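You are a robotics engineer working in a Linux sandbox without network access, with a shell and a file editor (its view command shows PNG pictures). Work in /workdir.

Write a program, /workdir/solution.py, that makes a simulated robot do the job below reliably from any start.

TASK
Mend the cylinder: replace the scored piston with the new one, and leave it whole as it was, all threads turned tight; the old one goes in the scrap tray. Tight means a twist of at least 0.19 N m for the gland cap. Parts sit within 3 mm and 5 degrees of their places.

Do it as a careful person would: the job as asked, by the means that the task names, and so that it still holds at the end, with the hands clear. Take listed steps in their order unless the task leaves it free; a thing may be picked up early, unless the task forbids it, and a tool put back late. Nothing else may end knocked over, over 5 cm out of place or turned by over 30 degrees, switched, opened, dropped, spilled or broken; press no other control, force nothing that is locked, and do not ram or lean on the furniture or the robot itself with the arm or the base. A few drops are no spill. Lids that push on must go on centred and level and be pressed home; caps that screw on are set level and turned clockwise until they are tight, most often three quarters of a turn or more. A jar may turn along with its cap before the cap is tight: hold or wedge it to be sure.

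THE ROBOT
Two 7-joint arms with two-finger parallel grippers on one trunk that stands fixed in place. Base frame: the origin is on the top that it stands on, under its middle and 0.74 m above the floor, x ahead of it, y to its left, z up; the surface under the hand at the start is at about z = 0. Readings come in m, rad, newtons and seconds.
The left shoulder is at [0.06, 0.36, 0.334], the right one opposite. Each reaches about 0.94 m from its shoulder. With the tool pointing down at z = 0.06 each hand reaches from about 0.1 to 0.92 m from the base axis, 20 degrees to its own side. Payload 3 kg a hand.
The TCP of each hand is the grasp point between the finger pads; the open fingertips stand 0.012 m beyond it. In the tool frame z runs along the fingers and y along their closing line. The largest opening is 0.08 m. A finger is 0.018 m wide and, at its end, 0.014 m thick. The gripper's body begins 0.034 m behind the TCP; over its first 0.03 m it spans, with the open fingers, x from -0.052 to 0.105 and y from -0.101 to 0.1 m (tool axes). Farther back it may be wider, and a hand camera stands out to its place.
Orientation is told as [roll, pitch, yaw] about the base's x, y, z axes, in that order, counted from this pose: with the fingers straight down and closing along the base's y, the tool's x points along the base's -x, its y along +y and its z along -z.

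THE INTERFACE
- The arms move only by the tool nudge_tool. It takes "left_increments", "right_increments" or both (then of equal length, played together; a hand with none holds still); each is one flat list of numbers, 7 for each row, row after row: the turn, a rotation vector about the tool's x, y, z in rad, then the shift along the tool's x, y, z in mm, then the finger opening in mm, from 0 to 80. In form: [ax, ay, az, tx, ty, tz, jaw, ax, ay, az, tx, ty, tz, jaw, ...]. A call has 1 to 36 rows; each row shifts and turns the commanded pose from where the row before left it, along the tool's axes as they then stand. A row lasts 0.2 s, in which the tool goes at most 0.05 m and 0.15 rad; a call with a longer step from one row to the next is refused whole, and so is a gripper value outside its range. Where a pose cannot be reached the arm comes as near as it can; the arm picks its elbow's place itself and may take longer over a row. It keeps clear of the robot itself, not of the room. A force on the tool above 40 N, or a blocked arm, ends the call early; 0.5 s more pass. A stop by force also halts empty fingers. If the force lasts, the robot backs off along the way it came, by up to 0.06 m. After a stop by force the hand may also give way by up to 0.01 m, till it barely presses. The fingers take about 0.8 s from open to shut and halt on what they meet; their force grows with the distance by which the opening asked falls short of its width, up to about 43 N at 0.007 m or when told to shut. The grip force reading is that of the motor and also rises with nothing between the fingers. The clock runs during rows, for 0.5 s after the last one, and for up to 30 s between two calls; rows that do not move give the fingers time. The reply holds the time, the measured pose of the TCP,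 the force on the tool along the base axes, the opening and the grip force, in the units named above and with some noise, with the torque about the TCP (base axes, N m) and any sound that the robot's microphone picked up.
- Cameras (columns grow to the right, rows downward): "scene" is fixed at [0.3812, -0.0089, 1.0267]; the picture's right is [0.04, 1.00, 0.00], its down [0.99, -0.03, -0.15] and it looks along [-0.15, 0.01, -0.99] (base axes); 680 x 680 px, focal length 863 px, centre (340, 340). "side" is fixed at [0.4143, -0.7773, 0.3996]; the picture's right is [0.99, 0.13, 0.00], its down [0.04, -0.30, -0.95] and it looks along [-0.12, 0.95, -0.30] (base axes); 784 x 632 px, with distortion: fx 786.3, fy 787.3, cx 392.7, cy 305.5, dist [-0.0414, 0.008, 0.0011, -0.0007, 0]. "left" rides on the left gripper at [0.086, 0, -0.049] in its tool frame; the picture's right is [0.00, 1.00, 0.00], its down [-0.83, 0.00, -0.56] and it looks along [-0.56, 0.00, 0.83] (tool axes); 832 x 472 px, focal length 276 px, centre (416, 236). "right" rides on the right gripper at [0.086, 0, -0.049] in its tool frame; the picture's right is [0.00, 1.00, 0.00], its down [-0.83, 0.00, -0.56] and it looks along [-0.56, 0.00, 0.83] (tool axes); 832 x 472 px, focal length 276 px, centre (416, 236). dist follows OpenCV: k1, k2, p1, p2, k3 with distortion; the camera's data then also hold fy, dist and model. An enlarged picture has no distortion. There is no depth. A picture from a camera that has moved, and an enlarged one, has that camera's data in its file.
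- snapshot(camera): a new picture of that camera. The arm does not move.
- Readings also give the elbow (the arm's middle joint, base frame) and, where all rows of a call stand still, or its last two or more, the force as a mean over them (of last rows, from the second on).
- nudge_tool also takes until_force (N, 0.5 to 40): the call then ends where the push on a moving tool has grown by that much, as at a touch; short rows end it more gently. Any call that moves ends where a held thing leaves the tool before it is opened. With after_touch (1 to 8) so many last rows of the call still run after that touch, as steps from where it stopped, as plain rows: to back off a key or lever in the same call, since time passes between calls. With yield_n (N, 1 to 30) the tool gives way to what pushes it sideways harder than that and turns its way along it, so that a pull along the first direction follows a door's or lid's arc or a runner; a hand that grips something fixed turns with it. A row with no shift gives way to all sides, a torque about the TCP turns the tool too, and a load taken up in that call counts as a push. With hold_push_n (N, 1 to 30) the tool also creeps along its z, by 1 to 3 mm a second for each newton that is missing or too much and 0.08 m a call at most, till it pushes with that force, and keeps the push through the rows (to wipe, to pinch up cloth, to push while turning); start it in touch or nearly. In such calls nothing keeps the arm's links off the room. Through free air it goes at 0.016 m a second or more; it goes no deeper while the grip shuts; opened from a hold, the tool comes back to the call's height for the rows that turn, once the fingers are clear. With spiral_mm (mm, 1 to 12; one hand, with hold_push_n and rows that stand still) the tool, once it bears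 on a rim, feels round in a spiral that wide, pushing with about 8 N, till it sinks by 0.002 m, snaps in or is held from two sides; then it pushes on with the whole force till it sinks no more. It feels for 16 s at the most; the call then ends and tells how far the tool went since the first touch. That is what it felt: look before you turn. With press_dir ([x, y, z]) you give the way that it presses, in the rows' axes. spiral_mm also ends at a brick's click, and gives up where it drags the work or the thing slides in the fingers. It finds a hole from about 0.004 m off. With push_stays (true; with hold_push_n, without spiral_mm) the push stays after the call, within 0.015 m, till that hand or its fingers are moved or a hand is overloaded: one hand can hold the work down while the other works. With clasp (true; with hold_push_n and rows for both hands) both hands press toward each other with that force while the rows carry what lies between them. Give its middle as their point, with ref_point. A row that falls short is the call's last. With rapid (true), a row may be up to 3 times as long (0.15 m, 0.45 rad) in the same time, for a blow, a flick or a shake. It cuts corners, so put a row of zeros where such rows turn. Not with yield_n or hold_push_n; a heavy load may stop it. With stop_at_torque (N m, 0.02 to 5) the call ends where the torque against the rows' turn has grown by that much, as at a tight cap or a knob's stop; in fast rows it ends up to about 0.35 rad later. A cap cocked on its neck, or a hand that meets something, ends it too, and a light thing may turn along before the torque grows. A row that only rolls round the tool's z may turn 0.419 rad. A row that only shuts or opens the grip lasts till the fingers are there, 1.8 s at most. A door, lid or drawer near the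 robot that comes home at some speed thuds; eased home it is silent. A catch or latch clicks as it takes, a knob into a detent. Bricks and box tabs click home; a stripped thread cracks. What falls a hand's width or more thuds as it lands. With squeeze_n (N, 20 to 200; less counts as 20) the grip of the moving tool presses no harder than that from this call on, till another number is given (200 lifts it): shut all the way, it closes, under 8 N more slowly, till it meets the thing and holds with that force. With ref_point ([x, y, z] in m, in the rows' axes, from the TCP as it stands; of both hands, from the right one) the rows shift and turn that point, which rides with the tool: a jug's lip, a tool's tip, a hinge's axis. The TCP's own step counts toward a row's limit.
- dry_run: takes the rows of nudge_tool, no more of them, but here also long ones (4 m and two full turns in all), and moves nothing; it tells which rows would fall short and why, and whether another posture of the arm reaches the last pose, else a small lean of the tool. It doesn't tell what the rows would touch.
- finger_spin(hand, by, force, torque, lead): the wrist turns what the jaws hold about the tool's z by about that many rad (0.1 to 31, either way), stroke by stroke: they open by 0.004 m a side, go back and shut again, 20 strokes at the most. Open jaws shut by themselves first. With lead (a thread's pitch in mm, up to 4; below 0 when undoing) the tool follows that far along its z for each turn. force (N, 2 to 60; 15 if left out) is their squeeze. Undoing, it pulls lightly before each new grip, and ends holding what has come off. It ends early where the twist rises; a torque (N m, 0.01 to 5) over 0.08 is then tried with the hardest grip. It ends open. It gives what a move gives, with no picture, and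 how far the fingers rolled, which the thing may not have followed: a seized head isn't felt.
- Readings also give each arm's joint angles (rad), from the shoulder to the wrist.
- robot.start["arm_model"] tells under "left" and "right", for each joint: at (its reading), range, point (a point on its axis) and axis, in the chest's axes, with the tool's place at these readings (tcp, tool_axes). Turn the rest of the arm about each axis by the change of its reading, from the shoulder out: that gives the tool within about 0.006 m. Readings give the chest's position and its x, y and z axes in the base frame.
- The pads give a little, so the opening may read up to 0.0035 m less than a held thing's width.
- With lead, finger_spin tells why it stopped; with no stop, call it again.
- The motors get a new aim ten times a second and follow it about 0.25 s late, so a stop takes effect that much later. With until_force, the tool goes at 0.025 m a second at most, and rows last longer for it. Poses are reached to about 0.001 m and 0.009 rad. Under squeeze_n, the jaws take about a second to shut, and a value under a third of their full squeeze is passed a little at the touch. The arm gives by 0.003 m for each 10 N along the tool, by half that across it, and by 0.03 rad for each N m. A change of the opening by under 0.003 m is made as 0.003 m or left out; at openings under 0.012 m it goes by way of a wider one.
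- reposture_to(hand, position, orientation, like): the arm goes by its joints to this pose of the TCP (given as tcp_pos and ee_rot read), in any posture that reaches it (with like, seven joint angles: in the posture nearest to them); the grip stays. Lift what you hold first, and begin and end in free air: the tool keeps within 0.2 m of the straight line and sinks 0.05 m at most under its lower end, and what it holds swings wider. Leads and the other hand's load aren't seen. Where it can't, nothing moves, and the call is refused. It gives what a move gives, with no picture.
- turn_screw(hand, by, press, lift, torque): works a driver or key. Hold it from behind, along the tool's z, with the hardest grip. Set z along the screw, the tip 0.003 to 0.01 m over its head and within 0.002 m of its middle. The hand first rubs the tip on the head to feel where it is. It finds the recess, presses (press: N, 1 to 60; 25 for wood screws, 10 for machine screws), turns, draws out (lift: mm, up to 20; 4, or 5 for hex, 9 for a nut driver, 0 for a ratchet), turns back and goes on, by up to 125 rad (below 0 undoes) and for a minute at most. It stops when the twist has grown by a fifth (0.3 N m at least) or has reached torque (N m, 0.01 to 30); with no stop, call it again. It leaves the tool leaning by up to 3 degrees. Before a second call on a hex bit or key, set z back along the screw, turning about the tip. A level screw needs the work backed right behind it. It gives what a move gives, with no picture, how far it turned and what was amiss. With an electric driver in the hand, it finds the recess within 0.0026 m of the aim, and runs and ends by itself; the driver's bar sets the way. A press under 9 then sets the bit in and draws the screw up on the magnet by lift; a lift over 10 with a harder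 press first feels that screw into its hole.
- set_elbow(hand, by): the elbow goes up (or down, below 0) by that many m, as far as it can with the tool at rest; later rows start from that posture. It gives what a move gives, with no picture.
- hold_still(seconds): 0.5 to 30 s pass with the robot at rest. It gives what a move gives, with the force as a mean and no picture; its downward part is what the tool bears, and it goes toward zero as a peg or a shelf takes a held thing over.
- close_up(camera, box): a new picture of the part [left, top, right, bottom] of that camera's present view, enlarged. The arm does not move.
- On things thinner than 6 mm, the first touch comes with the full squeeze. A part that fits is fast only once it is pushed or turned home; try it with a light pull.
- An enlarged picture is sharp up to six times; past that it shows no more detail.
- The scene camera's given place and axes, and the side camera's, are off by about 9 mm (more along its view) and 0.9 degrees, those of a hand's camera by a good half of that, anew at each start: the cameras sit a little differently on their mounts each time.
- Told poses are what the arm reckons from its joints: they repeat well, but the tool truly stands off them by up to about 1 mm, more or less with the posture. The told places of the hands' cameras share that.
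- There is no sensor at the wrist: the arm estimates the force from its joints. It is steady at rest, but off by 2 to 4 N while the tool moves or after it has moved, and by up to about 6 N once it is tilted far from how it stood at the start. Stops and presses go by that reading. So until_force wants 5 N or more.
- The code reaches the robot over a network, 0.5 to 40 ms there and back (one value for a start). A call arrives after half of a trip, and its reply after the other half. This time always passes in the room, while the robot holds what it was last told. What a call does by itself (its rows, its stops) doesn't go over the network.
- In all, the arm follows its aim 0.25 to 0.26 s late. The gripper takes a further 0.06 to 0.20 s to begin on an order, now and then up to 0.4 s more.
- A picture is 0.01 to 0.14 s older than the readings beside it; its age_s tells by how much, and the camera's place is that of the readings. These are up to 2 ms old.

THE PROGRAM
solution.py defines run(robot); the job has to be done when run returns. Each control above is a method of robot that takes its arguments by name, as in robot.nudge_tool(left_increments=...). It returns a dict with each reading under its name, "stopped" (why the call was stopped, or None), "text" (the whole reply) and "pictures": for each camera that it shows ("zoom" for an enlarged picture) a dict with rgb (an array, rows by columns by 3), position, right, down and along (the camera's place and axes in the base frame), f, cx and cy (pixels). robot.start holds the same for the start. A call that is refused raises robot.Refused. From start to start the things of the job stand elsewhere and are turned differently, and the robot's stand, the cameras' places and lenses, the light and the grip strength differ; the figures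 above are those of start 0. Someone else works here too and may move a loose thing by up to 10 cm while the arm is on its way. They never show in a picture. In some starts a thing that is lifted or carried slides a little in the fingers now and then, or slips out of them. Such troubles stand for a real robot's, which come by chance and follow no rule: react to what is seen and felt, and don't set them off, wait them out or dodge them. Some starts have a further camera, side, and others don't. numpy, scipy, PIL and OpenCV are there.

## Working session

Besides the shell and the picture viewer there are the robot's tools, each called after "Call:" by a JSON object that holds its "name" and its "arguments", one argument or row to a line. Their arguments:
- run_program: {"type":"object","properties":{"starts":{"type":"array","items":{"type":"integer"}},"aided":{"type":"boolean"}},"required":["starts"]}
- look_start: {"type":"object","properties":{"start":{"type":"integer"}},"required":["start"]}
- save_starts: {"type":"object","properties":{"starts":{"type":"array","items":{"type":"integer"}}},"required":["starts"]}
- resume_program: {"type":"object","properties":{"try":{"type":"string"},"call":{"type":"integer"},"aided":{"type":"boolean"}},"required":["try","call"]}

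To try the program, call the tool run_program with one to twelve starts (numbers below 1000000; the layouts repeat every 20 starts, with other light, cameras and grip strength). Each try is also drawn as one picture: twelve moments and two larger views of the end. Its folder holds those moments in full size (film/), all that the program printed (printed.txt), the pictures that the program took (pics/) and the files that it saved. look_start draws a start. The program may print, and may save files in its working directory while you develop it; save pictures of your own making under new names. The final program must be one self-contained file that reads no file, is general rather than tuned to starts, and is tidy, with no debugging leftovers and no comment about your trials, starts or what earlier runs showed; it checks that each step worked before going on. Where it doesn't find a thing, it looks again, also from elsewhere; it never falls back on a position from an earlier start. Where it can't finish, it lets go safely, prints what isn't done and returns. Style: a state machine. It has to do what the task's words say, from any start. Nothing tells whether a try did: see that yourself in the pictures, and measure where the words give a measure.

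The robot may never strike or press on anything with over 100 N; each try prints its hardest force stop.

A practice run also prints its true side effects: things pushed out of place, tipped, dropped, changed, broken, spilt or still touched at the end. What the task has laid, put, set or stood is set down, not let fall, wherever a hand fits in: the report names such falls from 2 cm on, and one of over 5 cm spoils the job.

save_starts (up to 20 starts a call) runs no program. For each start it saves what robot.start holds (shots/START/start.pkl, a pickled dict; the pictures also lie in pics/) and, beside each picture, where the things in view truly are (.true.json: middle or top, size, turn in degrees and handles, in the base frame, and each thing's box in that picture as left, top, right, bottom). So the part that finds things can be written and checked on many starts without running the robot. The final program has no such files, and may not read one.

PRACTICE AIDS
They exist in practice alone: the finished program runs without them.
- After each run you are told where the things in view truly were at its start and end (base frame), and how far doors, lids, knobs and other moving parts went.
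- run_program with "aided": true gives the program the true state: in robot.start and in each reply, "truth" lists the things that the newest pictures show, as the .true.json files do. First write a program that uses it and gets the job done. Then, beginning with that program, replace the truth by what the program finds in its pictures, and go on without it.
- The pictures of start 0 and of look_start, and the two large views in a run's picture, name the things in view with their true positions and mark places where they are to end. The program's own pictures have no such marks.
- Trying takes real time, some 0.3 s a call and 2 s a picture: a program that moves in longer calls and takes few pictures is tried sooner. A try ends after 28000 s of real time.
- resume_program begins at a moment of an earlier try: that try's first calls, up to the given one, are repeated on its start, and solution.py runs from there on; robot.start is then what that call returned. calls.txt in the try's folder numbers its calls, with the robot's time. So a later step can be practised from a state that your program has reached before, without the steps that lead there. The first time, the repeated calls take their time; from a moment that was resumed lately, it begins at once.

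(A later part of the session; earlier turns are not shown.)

View /workdir/runs/042_start8001/film.png

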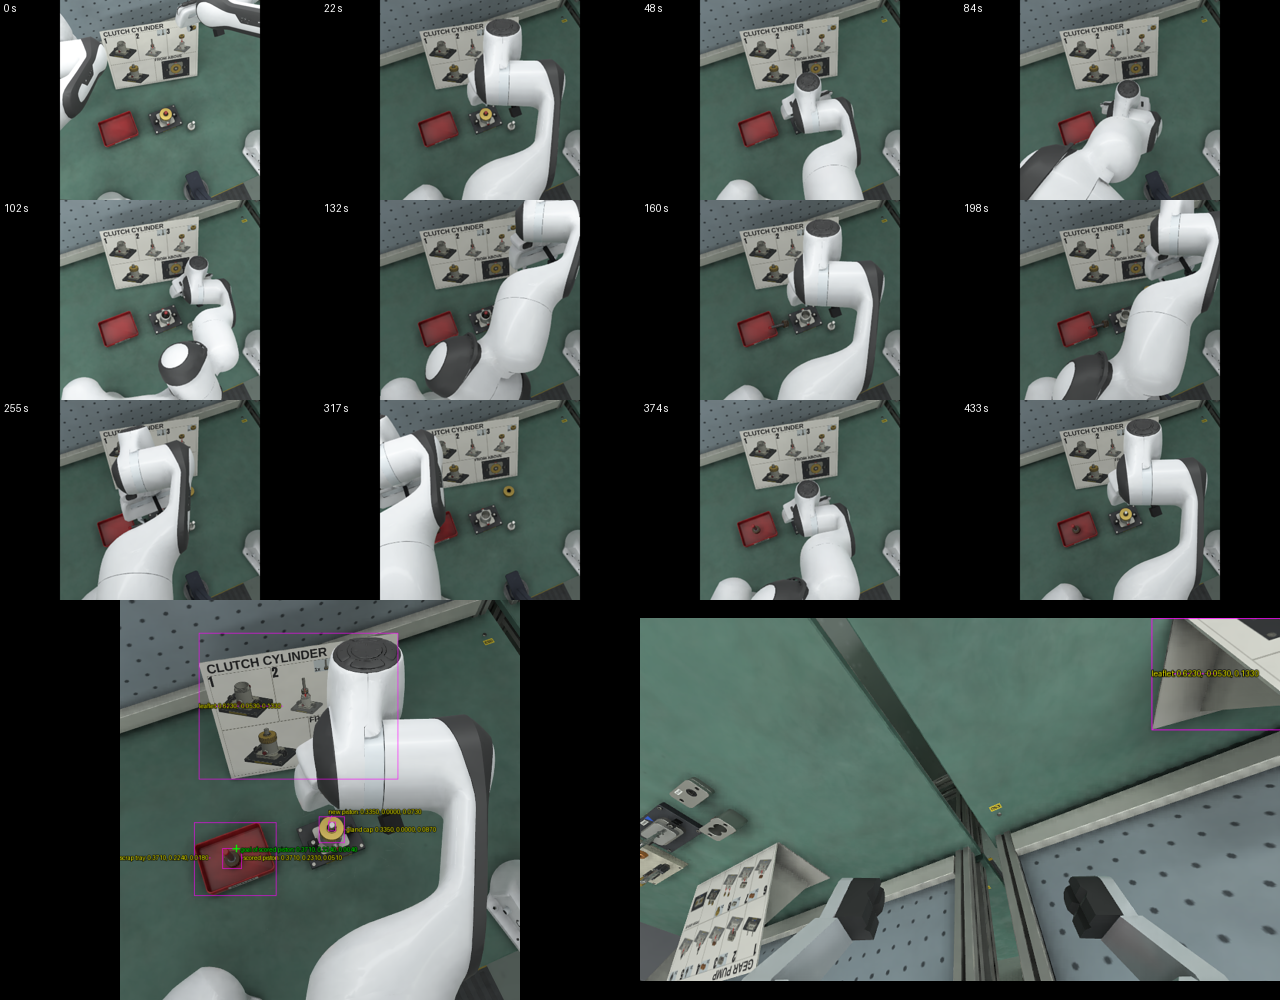

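View /workdir/pics/ends.png

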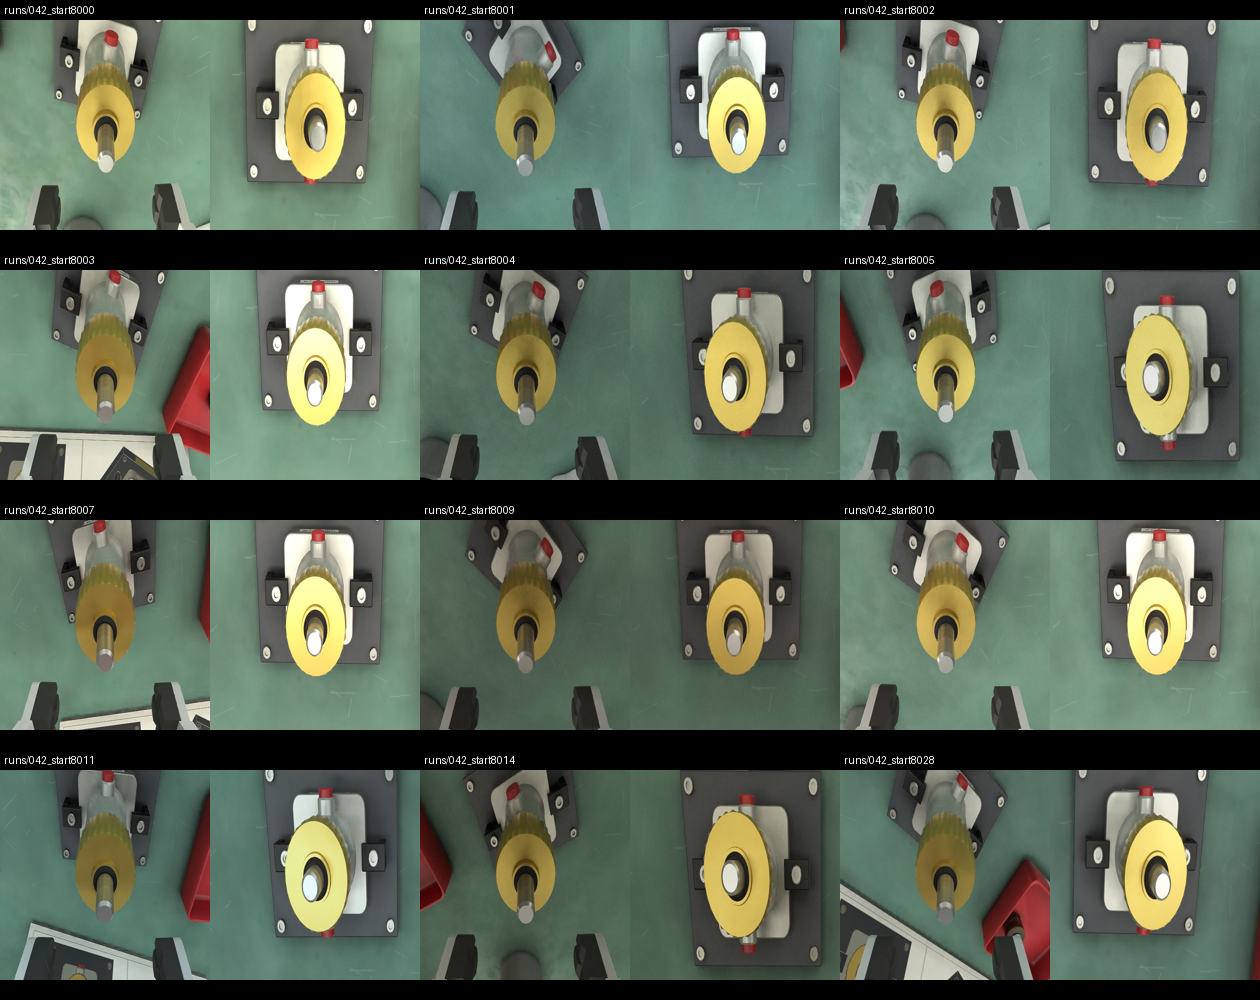

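```bash
cd /workdir && for d in runs/041_* runs/042_*; do echo "== $d $(cmp -s $d/solution.py solution.py && echo same)"; cut -c1-150 $d/printed.txt; done
```

```text
== runs/041_start7012 same
TAKE: the gland cap is not where it was
The cap is down and bears a twist of 0.45 N m.
Done: the new piston is in, the cap is tight and the scored piston is in the scrap tray.
== runs/041_start7013 same
The cap is down and bears a twist of 0.55 N m.
Done: the new piston is in, the cap is tight and the scored piston is in the scrap tray.
== runs/041_start7014 same
The cap is down and bears a twist of 0.62 N m.
Done: the new piston is in, the cap is tight and the scored piston is in the scrap tray.
== runs/041_start7015 same
The cap is down and bears a twist of 0.43 N m.
Done: the new piston is in, the cap is tight and the scored piston is in the scrap tray.
== runs/041_start7016 same
The cap is down and bears a twist of 0.51 N m.
Done: the new piston is in, the cap is tight and the scored piston is in the scrap tray.
== runs/041_start7017 same
TAKE: stopped in row 6 (left hand): the held thing left the tool; the commanded pose is now the measured one
The cap is down and bears a twist of 0.90 N m.
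Done: the new piston is in, the cap is tight and the scored piston is in the scrap tray.
== runs/041_start7018 same
TAKE: stopped in row 4 (left hand): the held thing left the tool; the commanded pose is now the measured one
TAKE: the gland cap is not where it was
The cap is down and bears a twist of 0.81 N m.
Done: the new piston is in, the cap is tight and the scored piston is in the scrap tray.
== runs/041_start7019 same
TAKE: stopped in row 5 (left hand): the held thing left the tool; the commanded pose is now the measured one
The cap is down and bears a twist of 0.85 N m.
Done: the new piston is in, the cap is tight and the scored piston is in the scrap tray.
== runs/041_start7024 same
The cap is down and bears a twist of 0.61 N m.
Done: the new piston is in, the cap is tight and the scored piston is in the scrap tray.
== runs/041_start7026 same
TAKE: the gland cap is not where it was
The cap is down and bears a twist of 0.52 N m.
Done: the new piston is in, the cap is tight and the scored piston is in the scrap tray.
== runs/041_start7028 same
TAKE: stopped in row 4 (left hand): the held thing left the tool; the commanded pose is now the measured one
TAKE: stopped in row 5 (left hand): the held thing left the tool; the commanded pose is now the measured one
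The cap is down and bears a twist of 0.75 N m.
Done: the new piston is in, the cap is tight and the scored piston is in the scrap tray.
== runs/041_start7031 same
The cap is down and bears a twist of 0.81 N m.
Done: the new piston is in, the cap is tight and the scored piston is in the scrap tray.
== runs/042_start8000 same
TAKE: stopped in row 6 (left hand): the held thing left the tool; the commanded pose is now the measured one
TAKE: the gland cap is not where it was
TAKE: stopped in row 6 (left hand): the held thing left the tool; the commanded pose is now the measured one
The cap is down and bears a twist of 0.54 N m.
Done: the new piston is in, the cap is tight and the scored piston is in the scrap tray.
== runs/042_start8001 same
SCRAP: stopped in row 6 (left hand): the held thing left the tool; the commanded pose is now the measured one
The cap is down and bears a twist of 0.75 N m.
Done: the new piston is in, the cap is tight and the scored piston is in the scrap tray.
== runs/042_start8002 same
The cap is down and bears a twist of 0.54 N m.
Done: the new piston is in, the cap is tight and the scored piston is in the scrap tray.
== runs/042_start8003 same
UNSCREW: stopped in row 3 (left hand): the held thing left the tool; the commanded pose is now the measured one
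UNSCREW: stopped in row 7 (left hand): the force on the tool passed its limit at 40 N (the readings are from after the stop); the commanded pose is no
The cap is down and bears a twist of 0.61 N m.
Done: the new piston is in, the cap is tight and the scored piston is in the scrap tray.
== runs/042_start8004 same
The cap is down and bears a twist of 0.82 N m.
Done: the new piston is in, the cap is tight and the scored piston is in the scrap tray.
== runs/042_start8005 same
INSERT: stopped in row 3 (left hand): the held thing left the tool; the commanded pose is now the measured one
TAKE: stopped in row 5 (left hand): the held thing left the tool; the commanded pose is now the measured one
The cap is down and bears a twist of 0.63 N m.
Done: the new piston is in, the cap is tight and the scored piston is in the scrap tray.
== runs/042_start8007 same
The cap is down and bears a twist of 0.40 N m.
Done: the new piston is in, the cap is tight and the scored piston is in the scrap tray.
== runs/042_start8009 same
The cap is down and bears a twist of 0.74 N m.
Done: the new piston is in, the cap is tight and the scored piston is in the scrap tray.
== runs/042_start8010 same
TAKE: stopped in row 8 (left hand): the held thing left the tool; the commanded pose is now the measured one
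PUT_DOWN: the arm fell short
PUT_DOWN: the arm fell short
The cap is down and bears a twist of 0.51 N m.
Done: the new piston is in, the cap is tight and the scored piston is in the scrap tray.
== runs/042_start8011 same
TAKE: stopped in row 7 (left hand): the held thing left the tool; the commanded pose is now the measured one
TAKE: stopped in row 7 (left hand): the held thing left the tool; the commanded pose is now the measured one
The cap is down and bears a twist of 0.57 N m.
Done: the new piston is in, the cap is tight and the scored piston is in the scrap tray.
== runs/042_start8014 same
TAKE: stopped in row 5 (left hand): the held thing left the tool; the commanded pose is now the measured one
TAKE: stopped in row 5 (left hand): the held thing left the tool; the commanded pose is now the measured one
TAKE: stopped in row 4 (left hand): the held thing left the tool; the commanded pose is now the measured one
TAKE: the gland cap is not where it was
The cap is down and bears a twist of 0.55 N m.
Done: the new piston is in, the cap is tight and the scored piston is in the scrap tray.
== runs/042_start8028 same
The cap is down and bears a twist of 0.85 N m.
Done: the new piston is in, the cap is tight and the scored piston is in the scrap tray.
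```

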